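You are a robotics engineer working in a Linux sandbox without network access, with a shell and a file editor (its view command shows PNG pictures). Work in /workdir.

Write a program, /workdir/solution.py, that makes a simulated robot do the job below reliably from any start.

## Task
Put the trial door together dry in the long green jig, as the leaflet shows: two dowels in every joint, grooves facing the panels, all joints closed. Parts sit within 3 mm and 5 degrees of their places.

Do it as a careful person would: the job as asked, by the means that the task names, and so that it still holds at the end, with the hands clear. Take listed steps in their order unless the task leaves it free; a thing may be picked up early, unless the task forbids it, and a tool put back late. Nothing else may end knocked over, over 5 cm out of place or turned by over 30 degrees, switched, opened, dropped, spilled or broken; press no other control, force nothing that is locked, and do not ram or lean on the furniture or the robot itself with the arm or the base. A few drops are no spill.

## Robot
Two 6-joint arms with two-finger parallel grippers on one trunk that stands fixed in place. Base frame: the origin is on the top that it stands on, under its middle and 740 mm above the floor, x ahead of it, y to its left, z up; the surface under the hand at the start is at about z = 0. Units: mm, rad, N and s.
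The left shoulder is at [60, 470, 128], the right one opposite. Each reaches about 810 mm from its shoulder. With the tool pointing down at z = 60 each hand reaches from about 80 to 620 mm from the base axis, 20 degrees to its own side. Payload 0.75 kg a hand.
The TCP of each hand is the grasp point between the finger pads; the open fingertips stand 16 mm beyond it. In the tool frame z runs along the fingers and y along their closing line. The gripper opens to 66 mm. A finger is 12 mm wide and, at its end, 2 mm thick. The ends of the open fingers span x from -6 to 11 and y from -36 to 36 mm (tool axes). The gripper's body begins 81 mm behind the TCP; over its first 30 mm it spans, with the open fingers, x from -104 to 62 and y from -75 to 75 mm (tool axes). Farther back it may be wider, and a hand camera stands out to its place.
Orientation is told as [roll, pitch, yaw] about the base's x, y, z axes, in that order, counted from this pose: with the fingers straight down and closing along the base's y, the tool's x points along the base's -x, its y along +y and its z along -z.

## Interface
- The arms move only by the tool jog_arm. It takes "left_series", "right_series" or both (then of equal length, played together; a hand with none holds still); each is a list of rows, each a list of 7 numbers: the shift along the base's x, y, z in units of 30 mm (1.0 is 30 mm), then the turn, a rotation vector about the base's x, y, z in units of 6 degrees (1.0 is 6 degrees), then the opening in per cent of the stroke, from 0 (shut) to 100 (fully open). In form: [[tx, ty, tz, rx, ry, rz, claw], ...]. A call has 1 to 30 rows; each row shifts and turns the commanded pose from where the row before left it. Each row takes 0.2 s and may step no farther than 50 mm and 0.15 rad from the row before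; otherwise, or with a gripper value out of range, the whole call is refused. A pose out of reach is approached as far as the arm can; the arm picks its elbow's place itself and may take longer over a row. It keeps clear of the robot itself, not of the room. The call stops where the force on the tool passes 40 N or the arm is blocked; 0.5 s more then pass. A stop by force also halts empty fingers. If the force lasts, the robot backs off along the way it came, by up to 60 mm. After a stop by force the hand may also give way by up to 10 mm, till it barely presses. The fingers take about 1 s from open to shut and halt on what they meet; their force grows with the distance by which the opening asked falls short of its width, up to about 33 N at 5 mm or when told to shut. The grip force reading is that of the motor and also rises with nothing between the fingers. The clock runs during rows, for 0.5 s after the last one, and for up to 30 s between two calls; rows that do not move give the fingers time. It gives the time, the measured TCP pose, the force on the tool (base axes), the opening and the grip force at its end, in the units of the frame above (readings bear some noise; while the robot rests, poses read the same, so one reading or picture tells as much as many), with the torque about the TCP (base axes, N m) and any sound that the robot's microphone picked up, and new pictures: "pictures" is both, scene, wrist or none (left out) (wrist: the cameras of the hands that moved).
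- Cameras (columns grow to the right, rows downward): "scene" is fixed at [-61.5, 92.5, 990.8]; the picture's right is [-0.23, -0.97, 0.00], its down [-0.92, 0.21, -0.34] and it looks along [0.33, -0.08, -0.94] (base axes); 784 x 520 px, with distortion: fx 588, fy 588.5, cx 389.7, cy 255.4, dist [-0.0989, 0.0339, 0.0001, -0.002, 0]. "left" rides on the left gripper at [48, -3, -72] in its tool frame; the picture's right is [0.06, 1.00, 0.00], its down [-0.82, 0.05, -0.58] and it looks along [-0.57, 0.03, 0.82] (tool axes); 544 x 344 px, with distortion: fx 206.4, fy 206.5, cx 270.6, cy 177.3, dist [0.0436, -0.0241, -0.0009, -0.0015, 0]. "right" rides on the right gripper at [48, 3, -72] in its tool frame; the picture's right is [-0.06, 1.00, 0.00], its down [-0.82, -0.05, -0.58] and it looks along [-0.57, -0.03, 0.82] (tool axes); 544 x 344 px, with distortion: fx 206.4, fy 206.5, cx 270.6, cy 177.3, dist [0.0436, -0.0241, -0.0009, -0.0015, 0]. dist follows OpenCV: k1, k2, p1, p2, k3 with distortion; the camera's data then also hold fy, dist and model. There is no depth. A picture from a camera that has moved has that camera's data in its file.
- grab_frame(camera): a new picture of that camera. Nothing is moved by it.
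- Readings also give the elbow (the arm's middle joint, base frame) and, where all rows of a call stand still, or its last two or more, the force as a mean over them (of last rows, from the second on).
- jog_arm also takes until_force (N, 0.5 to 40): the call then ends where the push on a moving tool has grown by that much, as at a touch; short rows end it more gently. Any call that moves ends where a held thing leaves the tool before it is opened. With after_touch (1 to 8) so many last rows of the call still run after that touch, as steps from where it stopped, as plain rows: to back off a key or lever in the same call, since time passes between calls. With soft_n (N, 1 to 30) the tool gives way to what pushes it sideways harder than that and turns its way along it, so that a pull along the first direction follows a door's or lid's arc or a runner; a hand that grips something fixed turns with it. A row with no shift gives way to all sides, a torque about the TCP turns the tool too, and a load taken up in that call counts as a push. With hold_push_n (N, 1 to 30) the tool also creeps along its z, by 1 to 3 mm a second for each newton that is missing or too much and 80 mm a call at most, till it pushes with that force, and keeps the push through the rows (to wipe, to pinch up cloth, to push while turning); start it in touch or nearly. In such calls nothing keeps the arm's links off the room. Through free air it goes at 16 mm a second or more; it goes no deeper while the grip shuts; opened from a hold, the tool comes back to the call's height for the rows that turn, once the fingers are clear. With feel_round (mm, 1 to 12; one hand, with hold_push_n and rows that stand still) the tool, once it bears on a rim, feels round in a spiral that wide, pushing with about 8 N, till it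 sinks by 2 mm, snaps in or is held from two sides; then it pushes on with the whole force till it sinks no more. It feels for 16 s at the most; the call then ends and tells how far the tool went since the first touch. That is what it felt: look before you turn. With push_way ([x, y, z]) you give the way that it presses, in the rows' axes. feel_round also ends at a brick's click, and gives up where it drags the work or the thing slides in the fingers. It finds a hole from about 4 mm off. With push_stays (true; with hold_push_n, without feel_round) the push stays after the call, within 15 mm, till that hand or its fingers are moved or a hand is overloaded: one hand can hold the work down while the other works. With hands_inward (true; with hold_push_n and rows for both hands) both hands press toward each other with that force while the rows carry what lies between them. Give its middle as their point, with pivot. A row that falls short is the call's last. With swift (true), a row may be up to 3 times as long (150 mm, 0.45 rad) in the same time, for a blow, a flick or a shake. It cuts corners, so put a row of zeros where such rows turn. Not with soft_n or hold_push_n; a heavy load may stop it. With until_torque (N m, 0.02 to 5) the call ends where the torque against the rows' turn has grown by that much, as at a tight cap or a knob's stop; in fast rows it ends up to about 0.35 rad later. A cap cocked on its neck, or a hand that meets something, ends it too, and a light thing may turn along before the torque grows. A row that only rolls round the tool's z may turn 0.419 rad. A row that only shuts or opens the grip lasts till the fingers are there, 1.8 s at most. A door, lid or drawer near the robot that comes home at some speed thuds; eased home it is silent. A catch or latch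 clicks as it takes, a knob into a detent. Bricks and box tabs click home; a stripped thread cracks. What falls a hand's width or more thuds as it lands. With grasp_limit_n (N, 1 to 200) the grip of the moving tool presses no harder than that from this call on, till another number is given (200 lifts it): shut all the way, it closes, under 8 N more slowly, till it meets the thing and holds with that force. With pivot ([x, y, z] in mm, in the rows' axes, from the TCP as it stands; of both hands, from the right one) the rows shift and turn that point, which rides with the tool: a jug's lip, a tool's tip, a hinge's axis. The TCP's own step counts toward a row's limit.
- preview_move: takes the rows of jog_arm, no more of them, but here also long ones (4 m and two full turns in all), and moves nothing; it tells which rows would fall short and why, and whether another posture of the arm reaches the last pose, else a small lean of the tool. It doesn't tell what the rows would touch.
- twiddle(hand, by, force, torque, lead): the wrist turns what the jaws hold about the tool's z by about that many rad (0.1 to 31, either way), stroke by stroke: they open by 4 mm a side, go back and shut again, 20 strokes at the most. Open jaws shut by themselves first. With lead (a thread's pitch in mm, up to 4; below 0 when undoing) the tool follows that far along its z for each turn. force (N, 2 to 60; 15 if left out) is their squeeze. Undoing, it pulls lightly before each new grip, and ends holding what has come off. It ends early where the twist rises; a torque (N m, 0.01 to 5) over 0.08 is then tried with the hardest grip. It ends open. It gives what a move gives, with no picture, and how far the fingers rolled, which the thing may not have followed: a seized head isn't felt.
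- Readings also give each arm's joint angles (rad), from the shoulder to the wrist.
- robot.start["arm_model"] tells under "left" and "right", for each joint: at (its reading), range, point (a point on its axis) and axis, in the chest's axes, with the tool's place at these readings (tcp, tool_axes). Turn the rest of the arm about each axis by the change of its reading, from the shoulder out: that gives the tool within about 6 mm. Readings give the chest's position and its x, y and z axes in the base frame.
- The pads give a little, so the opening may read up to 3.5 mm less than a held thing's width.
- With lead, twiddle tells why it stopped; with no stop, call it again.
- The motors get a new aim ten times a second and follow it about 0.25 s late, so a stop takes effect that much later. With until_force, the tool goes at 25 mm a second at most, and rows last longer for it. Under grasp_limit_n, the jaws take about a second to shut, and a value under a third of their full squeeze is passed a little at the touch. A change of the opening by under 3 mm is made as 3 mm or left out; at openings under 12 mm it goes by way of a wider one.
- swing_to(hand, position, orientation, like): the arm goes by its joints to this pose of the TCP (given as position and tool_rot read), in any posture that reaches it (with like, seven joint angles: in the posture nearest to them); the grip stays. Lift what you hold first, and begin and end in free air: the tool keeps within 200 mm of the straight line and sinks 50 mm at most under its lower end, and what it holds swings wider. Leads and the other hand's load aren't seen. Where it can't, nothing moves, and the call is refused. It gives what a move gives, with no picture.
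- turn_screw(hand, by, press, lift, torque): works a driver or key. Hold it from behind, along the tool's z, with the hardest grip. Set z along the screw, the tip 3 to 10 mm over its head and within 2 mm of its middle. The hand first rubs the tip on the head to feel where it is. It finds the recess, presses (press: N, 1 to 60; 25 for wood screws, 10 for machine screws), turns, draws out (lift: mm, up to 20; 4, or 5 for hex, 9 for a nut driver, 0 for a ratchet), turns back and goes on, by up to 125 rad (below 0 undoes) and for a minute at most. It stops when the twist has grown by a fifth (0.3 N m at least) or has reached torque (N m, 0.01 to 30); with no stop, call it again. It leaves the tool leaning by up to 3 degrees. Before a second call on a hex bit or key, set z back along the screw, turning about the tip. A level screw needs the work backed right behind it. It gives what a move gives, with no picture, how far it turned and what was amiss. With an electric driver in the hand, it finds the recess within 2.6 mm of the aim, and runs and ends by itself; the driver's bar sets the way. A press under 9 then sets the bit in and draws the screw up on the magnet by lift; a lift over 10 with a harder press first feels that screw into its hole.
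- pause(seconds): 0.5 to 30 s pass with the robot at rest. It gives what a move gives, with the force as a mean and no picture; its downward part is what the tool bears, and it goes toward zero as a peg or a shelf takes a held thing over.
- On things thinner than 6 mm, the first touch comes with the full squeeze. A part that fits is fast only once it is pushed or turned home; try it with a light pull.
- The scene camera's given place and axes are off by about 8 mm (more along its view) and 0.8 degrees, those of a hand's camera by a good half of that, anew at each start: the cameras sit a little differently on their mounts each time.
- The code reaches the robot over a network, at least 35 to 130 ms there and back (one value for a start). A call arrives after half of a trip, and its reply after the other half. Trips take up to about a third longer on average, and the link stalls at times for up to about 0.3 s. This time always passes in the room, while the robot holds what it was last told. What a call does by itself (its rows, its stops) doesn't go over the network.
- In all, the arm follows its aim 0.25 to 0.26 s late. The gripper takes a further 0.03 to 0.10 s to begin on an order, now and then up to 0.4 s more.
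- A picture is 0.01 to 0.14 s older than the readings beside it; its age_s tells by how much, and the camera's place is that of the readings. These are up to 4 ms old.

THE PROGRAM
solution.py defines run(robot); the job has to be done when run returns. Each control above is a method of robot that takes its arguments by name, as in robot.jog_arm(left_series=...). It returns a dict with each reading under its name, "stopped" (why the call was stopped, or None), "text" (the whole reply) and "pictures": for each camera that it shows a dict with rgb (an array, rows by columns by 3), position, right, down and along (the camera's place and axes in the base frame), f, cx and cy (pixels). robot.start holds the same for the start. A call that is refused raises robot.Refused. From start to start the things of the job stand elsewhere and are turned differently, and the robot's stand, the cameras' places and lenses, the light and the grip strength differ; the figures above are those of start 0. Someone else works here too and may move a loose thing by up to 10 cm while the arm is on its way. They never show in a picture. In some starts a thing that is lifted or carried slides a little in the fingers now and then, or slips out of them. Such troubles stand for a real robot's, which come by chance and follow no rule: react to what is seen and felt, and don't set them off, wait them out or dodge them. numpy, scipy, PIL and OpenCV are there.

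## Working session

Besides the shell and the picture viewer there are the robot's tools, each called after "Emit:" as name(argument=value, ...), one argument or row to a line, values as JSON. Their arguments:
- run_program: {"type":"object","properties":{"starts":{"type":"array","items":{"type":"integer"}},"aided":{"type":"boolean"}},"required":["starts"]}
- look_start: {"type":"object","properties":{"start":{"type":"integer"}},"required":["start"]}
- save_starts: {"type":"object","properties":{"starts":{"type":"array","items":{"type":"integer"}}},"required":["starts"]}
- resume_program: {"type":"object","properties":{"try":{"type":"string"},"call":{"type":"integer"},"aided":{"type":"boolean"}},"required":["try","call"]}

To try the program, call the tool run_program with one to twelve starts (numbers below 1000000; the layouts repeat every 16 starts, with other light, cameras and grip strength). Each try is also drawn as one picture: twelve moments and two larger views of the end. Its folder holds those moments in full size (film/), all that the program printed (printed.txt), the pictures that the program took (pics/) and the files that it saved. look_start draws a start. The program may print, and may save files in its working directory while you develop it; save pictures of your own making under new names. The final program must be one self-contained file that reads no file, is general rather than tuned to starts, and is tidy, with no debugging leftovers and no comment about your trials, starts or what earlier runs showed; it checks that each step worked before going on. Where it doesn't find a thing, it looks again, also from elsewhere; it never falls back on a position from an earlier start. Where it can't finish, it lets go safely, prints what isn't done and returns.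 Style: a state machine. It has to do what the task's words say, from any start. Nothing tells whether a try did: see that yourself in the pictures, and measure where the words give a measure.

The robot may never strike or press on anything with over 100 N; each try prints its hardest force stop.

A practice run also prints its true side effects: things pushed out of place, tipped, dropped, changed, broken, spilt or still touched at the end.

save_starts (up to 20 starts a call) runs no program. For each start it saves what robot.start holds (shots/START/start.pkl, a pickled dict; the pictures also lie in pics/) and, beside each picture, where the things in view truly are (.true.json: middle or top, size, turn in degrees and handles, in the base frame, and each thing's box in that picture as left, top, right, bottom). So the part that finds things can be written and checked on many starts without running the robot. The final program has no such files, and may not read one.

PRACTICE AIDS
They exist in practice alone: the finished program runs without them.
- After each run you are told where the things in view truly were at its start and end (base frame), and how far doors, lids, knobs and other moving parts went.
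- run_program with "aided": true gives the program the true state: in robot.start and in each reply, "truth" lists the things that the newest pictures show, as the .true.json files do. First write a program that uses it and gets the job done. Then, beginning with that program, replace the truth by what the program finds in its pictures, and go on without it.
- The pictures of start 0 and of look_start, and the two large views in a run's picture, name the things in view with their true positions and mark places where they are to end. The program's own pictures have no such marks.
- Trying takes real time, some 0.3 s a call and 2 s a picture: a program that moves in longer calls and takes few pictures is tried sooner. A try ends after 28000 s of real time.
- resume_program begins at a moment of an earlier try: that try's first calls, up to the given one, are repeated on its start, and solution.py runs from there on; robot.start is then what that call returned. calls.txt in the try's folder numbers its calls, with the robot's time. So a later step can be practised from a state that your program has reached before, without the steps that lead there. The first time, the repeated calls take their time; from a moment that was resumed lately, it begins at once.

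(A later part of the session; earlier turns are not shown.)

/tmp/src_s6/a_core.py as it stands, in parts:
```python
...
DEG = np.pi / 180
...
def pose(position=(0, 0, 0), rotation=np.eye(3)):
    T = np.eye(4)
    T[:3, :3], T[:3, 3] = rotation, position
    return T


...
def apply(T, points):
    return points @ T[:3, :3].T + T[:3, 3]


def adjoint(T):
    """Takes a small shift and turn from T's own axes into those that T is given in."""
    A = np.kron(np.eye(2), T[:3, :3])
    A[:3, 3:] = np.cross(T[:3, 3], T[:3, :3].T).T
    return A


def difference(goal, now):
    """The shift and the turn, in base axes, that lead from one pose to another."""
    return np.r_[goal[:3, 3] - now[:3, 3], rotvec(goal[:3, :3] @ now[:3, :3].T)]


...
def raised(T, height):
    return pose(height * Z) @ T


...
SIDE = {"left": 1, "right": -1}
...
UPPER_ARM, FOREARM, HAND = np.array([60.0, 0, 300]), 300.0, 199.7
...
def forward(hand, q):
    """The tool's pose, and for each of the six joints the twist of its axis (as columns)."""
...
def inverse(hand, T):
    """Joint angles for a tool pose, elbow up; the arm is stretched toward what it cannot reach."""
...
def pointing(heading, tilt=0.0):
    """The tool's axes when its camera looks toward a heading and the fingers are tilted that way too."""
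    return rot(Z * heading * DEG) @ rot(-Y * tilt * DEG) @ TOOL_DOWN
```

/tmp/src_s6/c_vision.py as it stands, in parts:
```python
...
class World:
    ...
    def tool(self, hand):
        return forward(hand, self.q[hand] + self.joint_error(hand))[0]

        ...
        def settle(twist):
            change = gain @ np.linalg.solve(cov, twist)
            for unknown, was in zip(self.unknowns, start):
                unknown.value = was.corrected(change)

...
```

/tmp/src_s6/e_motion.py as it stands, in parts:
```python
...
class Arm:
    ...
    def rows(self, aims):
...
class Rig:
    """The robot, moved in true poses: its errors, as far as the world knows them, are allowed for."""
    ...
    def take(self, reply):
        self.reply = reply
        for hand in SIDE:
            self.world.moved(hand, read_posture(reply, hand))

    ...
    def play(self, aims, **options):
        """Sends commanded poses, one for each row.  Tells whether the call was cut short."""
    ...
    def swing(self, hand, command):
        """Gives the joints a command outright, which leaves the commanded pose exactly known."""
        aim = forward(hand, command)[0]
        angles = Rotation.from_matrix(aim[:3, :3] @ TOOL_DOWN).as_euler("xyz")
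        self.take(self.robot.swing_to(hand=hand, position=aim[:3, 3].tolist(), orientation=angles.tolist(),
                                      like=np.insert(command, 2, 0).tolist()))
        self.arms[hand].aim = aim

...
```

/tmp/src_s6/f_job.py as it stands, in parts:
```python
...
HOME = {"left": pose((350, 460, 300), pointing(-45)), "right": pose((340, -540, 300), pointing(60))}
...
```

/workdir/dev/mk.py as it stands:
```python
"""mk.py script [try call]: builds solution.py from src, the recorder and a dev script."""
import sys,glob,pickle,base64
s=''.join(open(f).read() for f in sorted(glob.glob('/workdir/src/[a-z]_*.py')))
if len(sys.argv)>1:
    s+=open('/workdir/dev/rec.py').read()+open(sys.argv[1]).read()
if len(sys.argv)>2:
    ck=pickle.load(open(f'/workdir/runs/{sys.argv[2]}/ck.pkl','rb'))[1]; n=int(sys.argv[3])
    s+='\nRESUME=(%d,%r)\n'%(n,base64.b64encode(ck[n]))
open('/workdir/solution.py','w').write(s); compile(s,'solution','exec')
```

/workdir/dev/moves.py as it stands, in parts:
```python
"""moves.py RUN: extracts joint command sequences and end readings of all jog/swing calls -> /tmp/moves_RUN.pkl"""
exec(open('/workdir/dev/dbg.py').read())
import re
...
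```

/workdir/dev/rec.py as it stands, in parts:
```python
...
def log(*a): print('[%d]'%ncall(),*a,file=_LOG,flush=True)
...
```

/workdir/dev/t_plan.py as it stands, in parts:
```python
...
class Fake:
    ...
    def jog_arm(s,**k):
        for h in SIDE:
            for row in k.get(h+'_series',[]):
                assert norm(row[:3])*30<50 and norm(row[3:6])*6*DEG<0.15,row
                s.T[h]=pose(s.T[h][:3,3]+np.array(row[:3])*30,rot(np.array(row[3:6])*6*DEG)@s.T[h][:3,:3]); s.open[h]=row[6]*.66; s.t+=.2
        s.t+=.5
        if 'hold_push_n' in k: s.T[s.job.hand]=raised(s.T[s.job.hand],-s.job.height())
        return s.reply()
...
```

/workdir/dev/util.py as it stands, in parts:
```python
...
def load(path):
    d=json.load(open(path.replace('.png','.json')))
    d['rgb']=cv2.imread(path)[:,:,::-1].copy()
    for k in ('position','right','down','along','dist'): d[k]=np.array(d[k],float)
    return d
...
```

Emit:
run_program(
  starts=[1,3],
)

```text
start 1: the program ran to its end; ended at 271 s after 306 calls; force stops 0; side effects: none; picture: runs/030_start1/film.png
truly, at the start (base frame, mm): 
truly, at the end (base frame, mm):

start 3: the program ran to its end; ended at 284 s after 306 calls; force stops 0; side effects: none; picture: runs/030_start3/film.png
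truly, at the start (base frame, mm): 
truly, at the end (base frame, mm):
```

```bash
cd /workdir && cat runs/030_start1/log.txt | cut -c1-200; tail -n 14 runs/030_start3/log.txt
```

```text
[32] rz 0.01 1 0
[32] [[ 0.    0.16  0.16  0.2   0.2   0.48  0.48  0.48  0.48  0.72  0.83  0.83  0.83  0.83  1.01  1.09  1.09  1.09  1.36  1.39  1.39  1.39  1.39  1.39]
 [ 0.    0.    0.    0.    0.    0.   -0.29 -0.51 -0.47 -0.47 -0.47 -0.44 -0.74 -0.74 -0.74 -0.88 -0.88 -0.88 -0.88 -1.17 -1.17 -1.17 -1.23 -1.23]]
[50] rz 0.03 1 0
[50] [[ 0.34  0.34  0.69  1.09  1.13  1.13  1.53  1.53  1.71  1.71  1.94  2.33  2.69  2.73]
 [-0.11 -0.49 -0.72 -0.73 -0.73 -1.02 -1.56 -1.58 -1.89 -1.9  -1.9  -2.28 -2.28 -2.63]]
[66] rz 0.07 1 0
[66] [[ 0.4   0.78  1.24  1.69  2.08  2.48  2.88  3.36  3.92  4.27  4.45  5.25]
 [ 0.01 -0.99 -1.32 -1.65 -2.18 -2.4  -2.86 -3.39 -3.89 -4.01 -5.01 -5.01]]
[80] rz 0.13 1 0
[80] [[ 0.69  1.49  2.21  3.09  3.96  4.36  5.27  6.3   6.7   7.79]
 [-0.47 -1.22 -2.18 -3.26 -3.51 -4.63 -5.05 -6.05 -7.17 -7.55]]
[94] rz 0.13 10 0
[94] [[ 1.13  1.93  2.5   3.17  3.98  4.9   5.71  6.47  7.43  8.23]
 [-0.76 -1.52 -2.51 -3.15 -3.75 -4.96 -5.89 -6.15 -7.08 -7.5 ]]
[108] rz 0.13 1 3
[108] [[ 0.99  1.64  2.57  3.34  4.25  4.94  5.77  6.33  7.14  7.96]
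 [-0.9  -1.77 -2.38 -3.55 -4.21 -4.96 -5.8  -6.7  -7.59 -7.76]]
[136] ty 0.01 1 0
[136] [[-0.05 -0.05 -0.18 -0.18 -0.18 -0.18 -0.3  -0.3  -0.41 -0.41 -0.41 -0.59 -0.68 -0.68 -0.68 -0.68 -0.68 -0.82 -0.83 -0.94 -0.94 -1.03 -1.03 -1.12]
 [ 0.15  0.16  0.16  0.24  0.32  0.37  0.4   0.46  0.52  0.56  0.56  0.71  0.74  0.74  0.74  0.79  0.81  0.87  1.    1.02  1.09  1.09  1.13  1.19]]
[154] ty 0.03 1 0
[154] [[-0.42 -0.53 -0.55 -0.66 -0.88 -1.04 -1.2  -1.21 -1.41 -1.56 -1.75 -1.92 -2.13 -2.13]
 [ 0.12  0.41  0.49  0.59  0.82  0.82  0.99  1.22  1.47  1.54  1.69  1.93  2.01  2.16]]
[170] ty 0.07 1 0
[170] [[-0.41 -0.77 -1.13 -1.33 -1.71 -2.1  -2.43 -2.78 -3.2  -3.61 -3.86 -4.28]
 [ 0.39  0.67  1.09  1.4   1.74  2.17  2.49  2.77  3.2   3.66  3.86  4.13]]
[182] ty 0.13 1 0
[182] [[-0.63 -1.34 -2.   -2.61 -3.3  -3.99 -4.64 -5.26]
 [ 0.61  1.11  1.79  2.42  3.18  3.76  4.45  5.1 ]]
[194] ty 0.13 10 0
[194] [[-0.82 -1.45 -2.21 -2.92 -3.53 -4.1  -4.9  -5.52]
 [ 0.44  1.22  1.9   2.38  3.09  3.79  4.42  5.23]]
[222] swing 5
[222] [[ 0.3  -0.47 -0.55 -0.63 -0.31 -0.03 -0.11 -0.19 -0.27 -0.35 -0.22 -0.3  -0.38]
 [-0.11 -0.28 -0.26 -0.34 -0.42 -0.5  -0.58 -0.66 -0.35 -0.43 -0.23 -0.31 -0.39]]
[250] swing 4
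[250] [[ 0.42 -0.29 -0.38 -0.46 -0.3  -0.38 -0.46 -0.54 -0.27 -0.36 -0.44 -0.26 -0.34]
 [ 0.18 -0.31 -0.29 -0.37  0.02  0.01 -0.07 -0.15 -0.23 -0.31 -0.39  0.09  0.01]]
[278] swing 3
[278] [[ 0.29 -0.1  -0.18 -0.25  0.07 -0.01 -0.09 -0.17 -0.07 -0.15 -0.23 -0.31 -0.06]
 [ 0.19  0.02 -0.06 -0.14 -0.   -0.08 -0.16 -0.17 -0.21 -0.29 -0.19 -0.27 -0.28]]
[306] swing 0
[306] [[ 0.1  -0.22 -0.3  -0.29 -0.27 -0.24 -0.22 -0.3  -0.28 -0.25 -0.23 -0.31 -0.21]
 [ 0.26 -0.33 -0.21 -0.26 -0.3  -0.37 -0.31 -0.39 -0.35 -0.11 -0.13 -0.14 -0.14]]
[306] real 198.70548820495605
 [ 0.57  1.41  2.04  2.59  3.37  4.06  4.74  5.21]]
[222] swing 5
[222] [[ 0.4  -0.31 -0.39 -0.47 -0.55 -0.63 -0.71 -0.21 -0.29 -0.37 -0.02 -0.1  -0.18]
 [ 0.34 -0.26 -0.34 -0.42 -0.1  -0.18 -0.26 -0.34  0.07 -0.01 -0.09 -0.17 -0.25]]
[250] swing 4
[250] [[ 0.26 -0.21 -0.29 -0.34 -0.42 -0.49  0.19  0.11  0.06 -0.02 -0.1  -0.18 -0.25]
 [ 0.37 -0.22 -0.21 -0.29 -0.37 -0.45 -0.02 -0.1  -0.18 -0.26 -0.34 -0.42 -0.5 ]]
[278] swing 3
[278] [[ 0.34 -0.32 -0.4  -0.49  0.06 -0.02 -0.1  -0.18 -0.26 -0.34 -0.41 -0.49  0.03]
 [ 0.34 -0.21 -0.18 -0.26 -0.16 -0.24 -0.1  -0.18 -0.25 -0.33 -0.12 -0.2  -0.28]]
[306] swing 0
[306] [[ 0.22 -0.1  -0.06 -0.06 -0.03 -0.11 -0.04 -0.03 -0.11 -0.04 -0.1  -0.18 -0.26]
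 [ 0.24 -0.15 -0.14 -0.16 -0.07 -0.06 -0.   -0.02 -0.02 -0.05 -0.16 -0.24 -0.32]]
[306] real 208.58962631225586
```

```bash
cd /workdir && cat > dev/x5.py <<'EOF'
@recorded
def run(robot):
    rig=Rig(robot); w=rig.world
    for hand in SIDE:
        if w.tool(hand)[2, 3] < 280:
            rig.play({hand: [raised(rig.arms[hand].aim, up) for up in (20, 40, 60)]})
        rig.swing(hand, inverse(hand,HOME[hand]))
    c={h:inverse(h,pose((320,200*SIDE[h],300),pointing(-90*SIDE[h]))) for h in SIDE}
    amp=np.array([1,2.2,-2.2,1.2,1.4,1.2])*DEG
    def jog(rows,**k): rig.take(robot.jog_arm(**{h+'_series':rows[h] for h in SIDE},**k))
    zero=[0.]*6+[100.]; tiny=lambda k:[.002*(-1)**k]*6+[100.]
    res={}
    for name in ('one','zeros','tiny','zcalls','tcalls','until','swift','pause'):
        for h in SIDE: rig.swing(h,c[h])
        out=[]
        for k in range(16):
            s=(-1)**k; rows={h:rig.arms[h].rows([forward(h,c[h]+s*amp)[0]]) for h in SIDE}
            ext={'zeros':[zero]*16,'tiny':[tiny(i) for i in range(16)]}.get(name,[])
            jog({h:rows[h]+ext for h in SIDE},**{'until':dict(until_force=38),'swift':dict(swift=True)}.get(name,{}))
            seq=[[(c[h]+s*amp-w.q[h])/DEG for h in SIDE]]
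            if name in('zcalls','tcalls','pause'):
                for i in range(4 if name!='pause' else 1):
                    if name=='pause': rig.take(robot.pause(seconds=1))
                    else: jog({h:[zero if name=='zcalls' else tiny(i)] for h in SIDE})
                    seq.append([(c[h]+s*amp-w.q[h])/DEG for h in SIDE])
            out.append(seq)
        res[name]=np.array(out)
    pickle.dump(res,open('res.pkl','wb'))
EOF
python3 dev/mk.py dev/x5.py
```

```text
(no output)
```

Emit:
run_program(
  starts=[1,3,4,6,12,15],
)

```text
start 1: the program ran to its end; ended at 350 s after 292 calls; force stops 0; side effects: none; picture: runs/031_start1/film.png
truly, at the start (base frame, mm): 
truly, at the end (base frame, mm):

start 3: the program ran to its end; ended at 365 s after 292 calls; force stops 0; side effects: none; picture: runs/031_start3/film.png
truly, at the start (base frame, mm): 
truly, at the end (base frame, mm):

start 4: the program ran to its end; ended at 356 s after 291 calls; force stops 0; side effects: none; picture: runs/031_start4/film.png
truly, at the start (base frame, mm): 
truly, at the end (base frame, mm):

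start 6: the program ran to its end; ended at 363 s after 291 calls; force stops 0; side effects: none; picture: runs/031_start6/film.png
truly, at the start (base frame, mm): 
truly, at the end (base frame, mm):

start 12: the program ran to its end; ended at 373 s after 291 calls; force stops 0; side effects: none; picture: runs/031_start12/film.png
truly, at the start (base frame, mm): 
truly, at the end (base frame, mm):

start 15: the program ran to its end; ended at 384 s after 291 calls; force stops 0; side effects: none; picture: runs/031_start15/film.png
truly, at the start (base frame, mm): 
truly, at the end (base frame, mm):
```

```bash
cd /workdir && cat > /tmp/p7.py <<'EOF'
exec(open('/workdir/dev/dbg.py').read())
R=[pickle.load(open(f,'rb')) for f in sorted(glob.glob('runs/031_start*/res.pkl'))]
c={h:inverse(h,pose((320,200*SIDE[h],300),pointing(-90*SIDE[h]))) for h in SIDE}; print(c['left']/DEG)
for name in R[0]:
    A=np.array([r[name] for r in R]) # start,k,seq,hand,joint
    for i in sorted({0,A.shape[2]-1}):
        up,dn=A[:,0::2,i],A[:,1::2,i]; res=np.concatenate([up-up.mean(1,keepdims=True),dn-dn.mean(1,keepdims=True)],1)*np.sqrt(8/7)
        car=[]
        for k,h in enumerate(SIDE):
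            T,ax=forward(h,c[h]); car.append(res[:,:,k].reshape(-1,6)*DEG@(adjoint(pose(-T[:3,3]))@ax).T/np.repeat([1,DEG],3))
        print('%-7s'%name,i,'half band',np.abs(up.mean(1)-dn.mean(1)).mean((0,1))/2,'sd',res.std((0,1,2)),'cart',np.vstack(car).std(0))
        if name=='one': print(np.corrcoef(car[0].T))
A=np.concatenate([np.array([r[n][:,0] for r in R]) for n in ('one','zcalls','tcalls','pause','swift')],1)
print((np.abs(A[:,0::2].mean(1)-A[:,1::2].mean(1))/2).reshape(-1,6)); print(A.mean(1).reshape(-1,6))
EOF
python3 /tmp/p7.py
```

```text
[ 46.08   4.84  70.12  -0.   105.04 -43.92]
one     0 half band [0.16 1.09 0.66 0.25 0.36 0.2 ] sd [0.14 0.21 0.36 0.11 0.25 0.19] cart [0.75 0.9  0.93 0.1  0.12 0.13]
[[ 1.   -0.05  0.28  0.05  0.11 -0.21]
 [-0.05  1.   -0.11 -0.07 -0.02 -0.04]
 [ 0.28 -0.11  1.   -0.11 -0.04  0.01]
 [ 0.05 -0.07 -0.11  1.    0.18 -0.07]
 [ 0.11 -0.02 -0.04  0.18  1.   -0.34]
 [-0.21 -0.04  0.01 -0.07 -0.34  1.  ]]
zeros   0 half band [0.12 0.97 0.49 0.17 0.25 0.1 ] sd [0.13 0.23 0.37 0.12 0.24 0.16] cart [0.96 0.89 0.98 0.11 0.12 0.12]
tiny    0 half band [0.05 0.86 0.3  0.17 0.14 0.06] sd [0.09 0.11 0.17 0.12 0.16 0.14] cart [0.35 0.39 0.4  0.12 0.12 0.12]
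zcalls  0 half band [0.17 1.07 0.64 0.25 0.35 0.2 ] sd [0.13 0.22 0.36 0.12 0.24 0.18] cart [0.68 0.97 0.87 0.11 0.12 0.13]
zcalls  4 half band [0.11 0.93 0.44 0.16 0.22 0.14] sd [0.13 0.21 0.36 0.12 0.25 0.18] cart [0.7  0.94 0.89 0.11 0.13 0.13]
tcalls  0 half band [0.17 1.07 0.63 0.25 0.36 0.21] sd [0.14 0.19 0.31 0.11 0.21 0.18] cart [0.74 0.84 0.69 0.1  0.11 0.13]
tcalls  4 half band [0.07 0.87 0.34 0.17 0.18 0.11] sd [0.11 0.15 0.24 0.11 0.18 0.16] cart [0.57 0.58 0.56 0.11 0.11 0.13]
until   0 half band [0.14 1.01 0.53 0.19 0.29 0.08] sd [0.15 0.22 0.38 0.12 0.26 0.16] cart [0.89 0.88 0.85 0.13 0.11 0.11]
swift   0 half band [0.19 1.08 0.64 0.24 0.35 0.19] sd [0.16 0.21 0.33 0.12 0.23 0.2 ] cart [0.87 0.97 0.83 0.12 0.11 0.11]
pause   0 half band [0.17 1.1  0.67 0.25 0.37 0.18] sd [0.15 0.21 0.36 0.11 0.23 0.18] cart [0.81 0.91 0.91 0.1  0.1  0.13]
pause   1 half band [0.12 0.96 0.48 0.16 0.25 0.12] sd [0.14 0.22 0.36 0.11 0.24 0.18] cart [0.82 0.89 0.9  0.12 0.1  0.13]
[[0.16 1.04 0.71 0.26 0.36 0.25]
 [0.17 1.21 0.66 0.27 0.35 0.23]
 [0.21 1.02 0.58 0.24 0.38 0.18]
 [0.18 1.04 0.71 0.25 0.39 0.18]
 [0.17 1.13 0.59 0.23 0.36 0.23]
 [0.15 1.02 0.61 0.25 0.38 0.2 ]
 [0.16 1.11 0.64 0.26 0.33 0.19]
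 [0.19 1.13 0.58 0.23 0.33 0.17]
 [0.17 1.11 0.68 0.25 0.39 0.17]
 [0.16 1.04 0.66 0.24 0.36 0.18]
 [0.18 1.12 0.69 0.22 0.37 0.17]
 [0.16 1.04 0.63 0.25 0.3  0.23]]
[[-0.02 -1.09 -0.27  0.   -0.11  0.02]
 [ 0.05 -1.15 -0.26 -0.02 -0.03  0.04]
 [ 0.02 -1.19 -0.08  0.06 -0.14  0.05]
 [ 0.08 -1.06 -0.29  0.07 -0.07  0.08]
 [-0.02 -1.11 -0.27  0.   -0.04  0.02]
 [-0.02 -1.09 -0.26  0.01 -0.12  0.02]
 [-0.05 -1.12 -0.32  0.09  0.03 -0.01]
 [-0.06 -1.14 -0.29  0.05 -0.01 -0.03]
 [-0.02 -1.05 -0.33  0.08 -0.06  0.02]
 [-0.   -1.06 -0.36  0.03 -0.02  0.01]
 [ 0.01 -1.07 -0.37  0.06 -0.06  0.04]
 [-0.   -1.05 -0.36  0.04  0.   -0.01]]
```

```bash
cd /workdir && cat > dev/x5.py <<'EOF'
@recorded
def run(robot):
    rig=Rig(robot); w=rig.world
    for hand in SIDE:
        if w.tool(hand)[2, 3] < 280:
            rig.play({hand: [raised(rig.arms[hand].aim, up) for up in (20, 40, 60)]})
        rig.swing(hand, inverse(hand,HOME[hand]))
    P={h:pose((400,440*SIDE[h],300),pointing(0)) for h in SIDE}
    def jog(rows): rig.take(robot.jog_arm(**{h+'_series':[[*map(float,r),100.] for r in rows] for h in SIDE}))
    tx,ty,tz,rx,ry,rz=np.eye(6); res={}
    T={'y.05':lambda s:[.05*ty],'y.2':lambda s:[.2*s*ty],'y.8':lambda s:[.8*s*ty],'y.05 z.5':lambda s:[.05*ty+.5*s*tz],'y.05 r.1':lambda s:[.05*ty-.1*rz],
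       'y.002':lambda s:[.002*ty]*25,'y.005':lambda s:[.005*ty]*10,'y.01':lambda s:[.01*ty]*5,'r.004':lambda s:[.004*rz]*25,'r.008':lambda s:[.008*rz]*15,'r.015':lambda s:[.015*rz]*8,'r.12':lambda s:[.12*rz],
       'r1':lambda s:[s*rz],'r1 y.05':lambda s:[s*rz,.05*ty],'y.8 y.002':lambda s:[.8*s*ty,.002*s*ty]}
    for name,f in T.items():
        for h in SIDE: rig.swing(h,inverse(h,P[h]))
        out=[]
        for k in range(16):
            jog(f((-1)**k)+[0*ty]*3); out.append([w.q[h] for h in SIDE])
        res[name]=np.array(out)
    pickle.dump(res,open('res.pkl','wb'))
EOF
python3 dev/mk.py dev/x5.py
```

```text
(no output)
```

Emit:
run_program(
  starts=[1,3,4,6,12,15],
)

```text
start 1: the program ran to its end; ended at 622 s after 274 calls; force stops 0; side effects: none; picture: runs/032_start1/film.png
truly, at the start (base frame, mm): 
truly, at the end (base frame, mm):

start 3: the program ran to its end; ended at 634 s after 274 calls; force stops 0; side effects: none; picture: runs/032_start3/film.png
truly, at the start (base frame, mm): 
truly, at the end (base frame, mm):

start 4: the program ran to its end; ended at 626 s after 273 calls; force stops 0; side effects: none; picture: runs/032_start4/film.png
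truly, at the start (base frame, mm): 
truly, at the end (base frame, mm):

start 6: the program ran to its end; ended at 633 s after 273 calls; force stops 0; side effects: none; picture: runs/032_start6/film.png
truly, at the start (base frame, mm): 
truly, at the end (base frame, mm):

start 12: the program ran to its end; ended at 643 s after 273 calls; force stops 0; side effects: none; picture: runs/032_start12/film.png
truly, at the start (base frame, mm): 
truly, at the end (base frame, mm):

start 15: the program ran to its end; ended at 654 s after 273 calls; force stops 0; side effects: none; picture: runs/032_start15/film.png
truly, at the start (base frame, mm): 
truly, at the end (base frame, mm):
```

```bash
cd /workdir && cat > /tmp/p8.py <<'EOF'
exec(open('/workdir/dev/dbg.py').read())
np.set_printoptions(precision=3)
R=[pickle.load(open(f,'rb')) for f in sorted(glob.glob('runs/032_start*/res.pkl'))]
k=np.arange(3,16); B=np.c_[k*0+1,k,(-1.)**k]; H=np.eye(len(k))-B@np.linalg.pinv(B)
for name in R[0]:
    E=[]
    for r in R:
        for i,h in enumerate(SIDE):
            T=[forward(h,q)[0] for q in r[name][3:,i]]; d=np.array([np.r_[difference(t,T[6])/np.repeat([1,DEG],3),apply(t,-HAND*Z)[1]] for t in T]); E.append(H@d*np.sqrt(13/10))
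    E=np.array(E); print('%-10s'%name,E.std((0,1)),'lag1',[(np.mean(E[:,1:,c]*E[:,:-1,c])/E[:,:,c].var()).round(2) for c in (6,5)],'kurt',[(np.mean(E[:,:,c]**4)/E[:,:,c].var()**2).round(1) for c in (6,5)])
EOF
python3 /tmp/p8.py | sed 's/np.float64//g'
```

```text
y.05       [0.237 0.369 0.288 0.019 0.051 0.032 0.387] lag1 [(0.15), (0.28)] kurt [(2.8), (4.7)]
y.2        [0.148 0.388 0.213 0.009 0.042 0.036 0.395] lag1 [(0.16), (0.59)] kurt [(3.2), (17.9)]
y.8        [0.298 0.704 0.737 0.021 0.121 0.03  0.714] lag1 [(0.27), (0.08)] kurt [(3.1), (8.1)]
y.05 z.5   [0.377 0.596 0.979 0.027 0.122 0.029 0.621] lag1 [(0.29), (0.3)] kurt [(3.4), (5.6)]
y.05 r.1   [0.204 0.494 0.253 0.066 0.059 0.141 0.599] lag1 [(0.03), (-0.24)] kurt [(3.0), (2.6)]
y.002      [0.167 0.372 0.4   0.026 0.07  0.036 0.392] lag1 [(-0.05), (0.05)] kurt [(3.0), (3.5)]
y.005      [0.091 0.379 0.146 0.018 0.017 0.033 0.39 ] lag1 [(0.08), (0.56)] kurt [(2.9), (3.9)]
y.01       [0.102 0.432 0.126 0.024 0.023 0.043 0.447] lag1 [(0.05), (0.41)] kurt [(3.5), (2.8)]
r.004      [0.196 0.223 0.142 0.06  0.06  0.117 0.302] lag1 [(0.0), (0.14)] kurt [(6.1), (3.0)]
r.008      [0.141 0.221 0.175 0.071 0.046 0.128 0.279] lag1 [(0.06), (0.04)] kurt [(4.3), (3.3)]
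r.015      [0.19  0.294 0.123 0.06  0.062 0.131 0.284] lag1 [(0.17), (0.13)] kurt [(5.0), (2.6)]
r.12       [0.061 0.143 0.065 0.054 0.028 0.136 0.239] lag1 [(0.25), (-0.17)] kurt [(5.9), (2.5)]
r1         [0.196 0.234 0.062 0.071 0.057 0.147 0.185] lag1 [(0.42), (0.08)] kurt [(4.0), (3.0)]
r1 y.05    [0.153 0.48  0.273 0.064 0.048 0.127 0.588] lag1 [(0.17), (-0.08)] kurt [(3.2), (2.5)]
y.8 y.002  [0.256 0.573 0.578 0.022 0.099 0.021 0.572] lag1 [(0.27), (-0.01)] kurt [(2.8), (7.6)]
```

```bash
cd /workdir
python3 - <<'EOF'
import re,glob,numpy as np
num=lambda s:np.array(s.split(),float)
for kind in ('dowel under','dowel in','(left|right) stile|muntin'):
  print('==',kind)
  for f in sorted(glob.glob('/workdir/runs/02[89]_start*/log.txt')):
    if kind=='dowel under' and '028' in f: continue
    t=open(f).read(); out=[]
    for m in re.finditer(r'CHECKPOINT lower (%s)(.*?)(?=CHECKPOINT (lower|choose|give))'%kind,t,re.S):
        b=m[0]; l=re.findall(r'lower (0 )?\[(.*?)\]',b)[:2]
        if len(l)<2: continue
        a,c=num(l[0][1]),num(l[1][1]); p=[num(x)[2] for x in re.findall(r'press \w+ \S+ \S+ \d+ \[(.*?)\]',b)]
        if kind[0]=='d': out.append('(%.1f,%.1f)%.1f>%s'%(c[0],c[1],c[2],'/'.join('%.0f'%v for v in p[:5])))
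        else: out.append('%s(%.1f,%.1f|%.1f,%.1f)%.1f'%(m[1][0],a[0],a[1],c[0],c[1],c[2]))
    if out: print(f.split('/')[3].replace('start',''),'  '.join(out))
EOF
```

```text
== dowel under
029_1 (-0.0,0.6)12.5>13/10/9/5/1  (-0.6,0.3)11.8>11/9/5/1/1  (0.2,0.2)11.8>10/6/1  (0.1,1.4)7.4>11/10/1/1  (0.7,0.5)11.9>10/3/0  (-0.1,0.6)10.4>8/2/0
029_12 (0.5,-1.0)12.1>10/6/2/2  (0.1,0.3)12.9>13/12/9/3/1  (0.5,0.4)10.5>10/6/1  (1.1,0.9)11.6>10/9/3/0  (0.8,0.4)12.4>7/2/1/1  (0.5,0.6)11.9>7/1/2
029_13 (0.7,-0.4)10.9>12/9/8/4/2  (0.1,-0.3)12.7>11/8/4/2/2  (0.6,-0.4)12.6>9/2/1/1  (-1.0,2.7)10.2>11/11/11/11/11
029_15 (0.6,-0.2)12.8>13/9/3/1/2  (-0.1,-0.7)13.4>13/11/6/1/1  (-0.4,0.7)12.3>10/2/1  (0.3,-0.4)11.1>11/2/1/1  (0.5,0.4)12.3>12/6/1/1/1  (-0.2,0.5)12.4>12/6/3/1/1
029_2 (0.7,0.1)9.5>12/11/11/11/11
029_3 (0.8,0.3)12.6>12/9/4/1  (0.3,-0.2)12.2>10/6/1/1  (-0.8,1.3)12.1>11/10/10/9/9  (0.3,-0.8)11.8>9/2/0  (0.4,-0.6)11.5>11/9/5/1/1  (0.3,-0.4)11.8>9/3/1/1
029_4 (-0.1,-0.3)12.9>13/10/10/4/2  (-0.1,-0.7)12.4>11/9/3/2/1  (-0.2,-0.4)12.8>11/6/1/1  (-0.2,0.5)12.3>10/2/1/1  (-0.4,0.1)11.8>10/8/2/2/1  (-0.4,-0.1)12.4>9/5/3/1/1
029_5 (0.4,-1.1)12.5>11/7/1/1  (-0.0,-0.7)12.0>9/5/1  (0.2,0.3)11.9>9/4/0  (0.0,0.1)11.8>9/2/1  (0.1,1.1)12.4>10/3/1/1  (-0.2,0.5)12.2>10/3/1/1
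029_6 (0.6,-0.8)12.2>12/9/7/2/2  (0.3,-0.2)12.7>11/5/1/1/1  (-0.3,-0.2)11.9>11/9/5/1/1  (-0.1,-0.1)12.2>10/5/1/1  (-0.1,0.4)12.3>11/8/2/1  (1.1,0.5)12.2>10/4/1/1
029_7 (-0.1,-0.5)13.3>11/5/2/1  (-0.5,0.7)12.0>12/10/9/5/1  (0.3,-0.3)12.3>12/5/1/1  (-0.4,0.9)8.7>-4/-5/-4
029_8 (0.4,-0.9)12.5>11/6/1/1  (0.3,-0.7)11.7>8/2/1/1  (0.0,-1.0)12.3>11/9/2/1/1  (0.2,-1.5)4.2>-10/-9/-8
== dowel in
029_1 (1.3,-1.7)12.9>1/1  (2.1,-1.6)12.2>1/1/1  (0.6,-0.8)18.0>16/14/13/2/0  (-0.2,-0.3)15.4>4/-8/-1  (1.5,1.2)17.7>15/14/13/11/1  (1.9,0.7)17.4>7/-9/0
029_6 (1.4,-1.0)13.2>1  (3.0,-1.0)14.2>1/0  (0.6,-0.9)18.3>15/14/13/12/10  (0.4,-0.9)18.3>15/14/13/13/12  (1.5,1.7)18.9>16/15/14/13/11  (0.2,0.6)17.5>7/-11/2/-13/2
== (left|right) stile|muntin
028_1 r(0.4,-0.4|0.1,-1.0)17.3
028_3 r(-0.4,-0.3|-0.4,1.4)14.2  m(0.0,1.2|-0.0,2.7)17.5
028_5 r(-0.7,-0.2|-1.1,0.5)22.5  r(-0.4,0.3|-0.2,0.4)13.8
029_1 l(0.4,0.6|0.6,0.6)15.8  m(-0.4,0.1|-0.2,0.6)17.5  r(-1.5,-1.9|-1.1,-0.7)18.1
029_12 l(-1.2,0.3|-0.6,-0.1)16.7  m(-0.5,-0.4|-0.2,-0.5)20.6  m(-0.2,0.6|0.0,1.3)16.7  r(-0.4,0.5|-0.8,0.6)19.9
029_15 r(-0.6,-0.1|-0.4,0.2)15.3
029_3 r(1.1,0.4|-0.0,1.3)13.1  m(0.3,-1.1|-0.1,-0.1)18.2  l(0.2,-0.5|0.1,-0.8)19.8  l(-0.1,-0.8|-0.0,-1.0)19.6  l(-0.8,0.2|-0.8,-0.1)19.3  l(0.8,-0.1|0.6,-0.1)19.7  l(0.1,-1.3|0.3,-1.5)19.6  l(0.9,0.4|2.2,-1.1)19.0
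029_4 r(-0.8,-1.0|-1.4,-0.6)19.7  r(-1.4,1.0|-1.4,0.8)19.9  r(-0.7,0.5|-0.6,0.5)19.7  r(0.1,-0.7|-0.1,-0.6)19.6  r(-0.4,-1.3|-0.4,-1.1)19.7  r(1.0,0.4|1.3,0.9)16.5
029_5 l(-0.1,0.3|1.1,0.1)16.8  m(-1.3,-0.5|-1.1,-0.4)20.1
029_6 l(0.2,-0.2|0.3,0.2)16.6  m(-1.0,0.7|-1.2,0.6)20.3  m(-0.0,0.8|-0.0,0.7)20.1  m(-0.1,0.5|0.4,1.2)14.6  r(-1.2,-1.4|-0.9,-1.0)16.9
```

```bash
cd /workdir && wc -l src/*.py
```

```text
  157 src/a_core.py
  161 src/b_shapes.py
  374 src/c_vision.py
  113 src/d_find.py
  251 src/e_motion.py
  617 src/f_job.py
 1673 total
```

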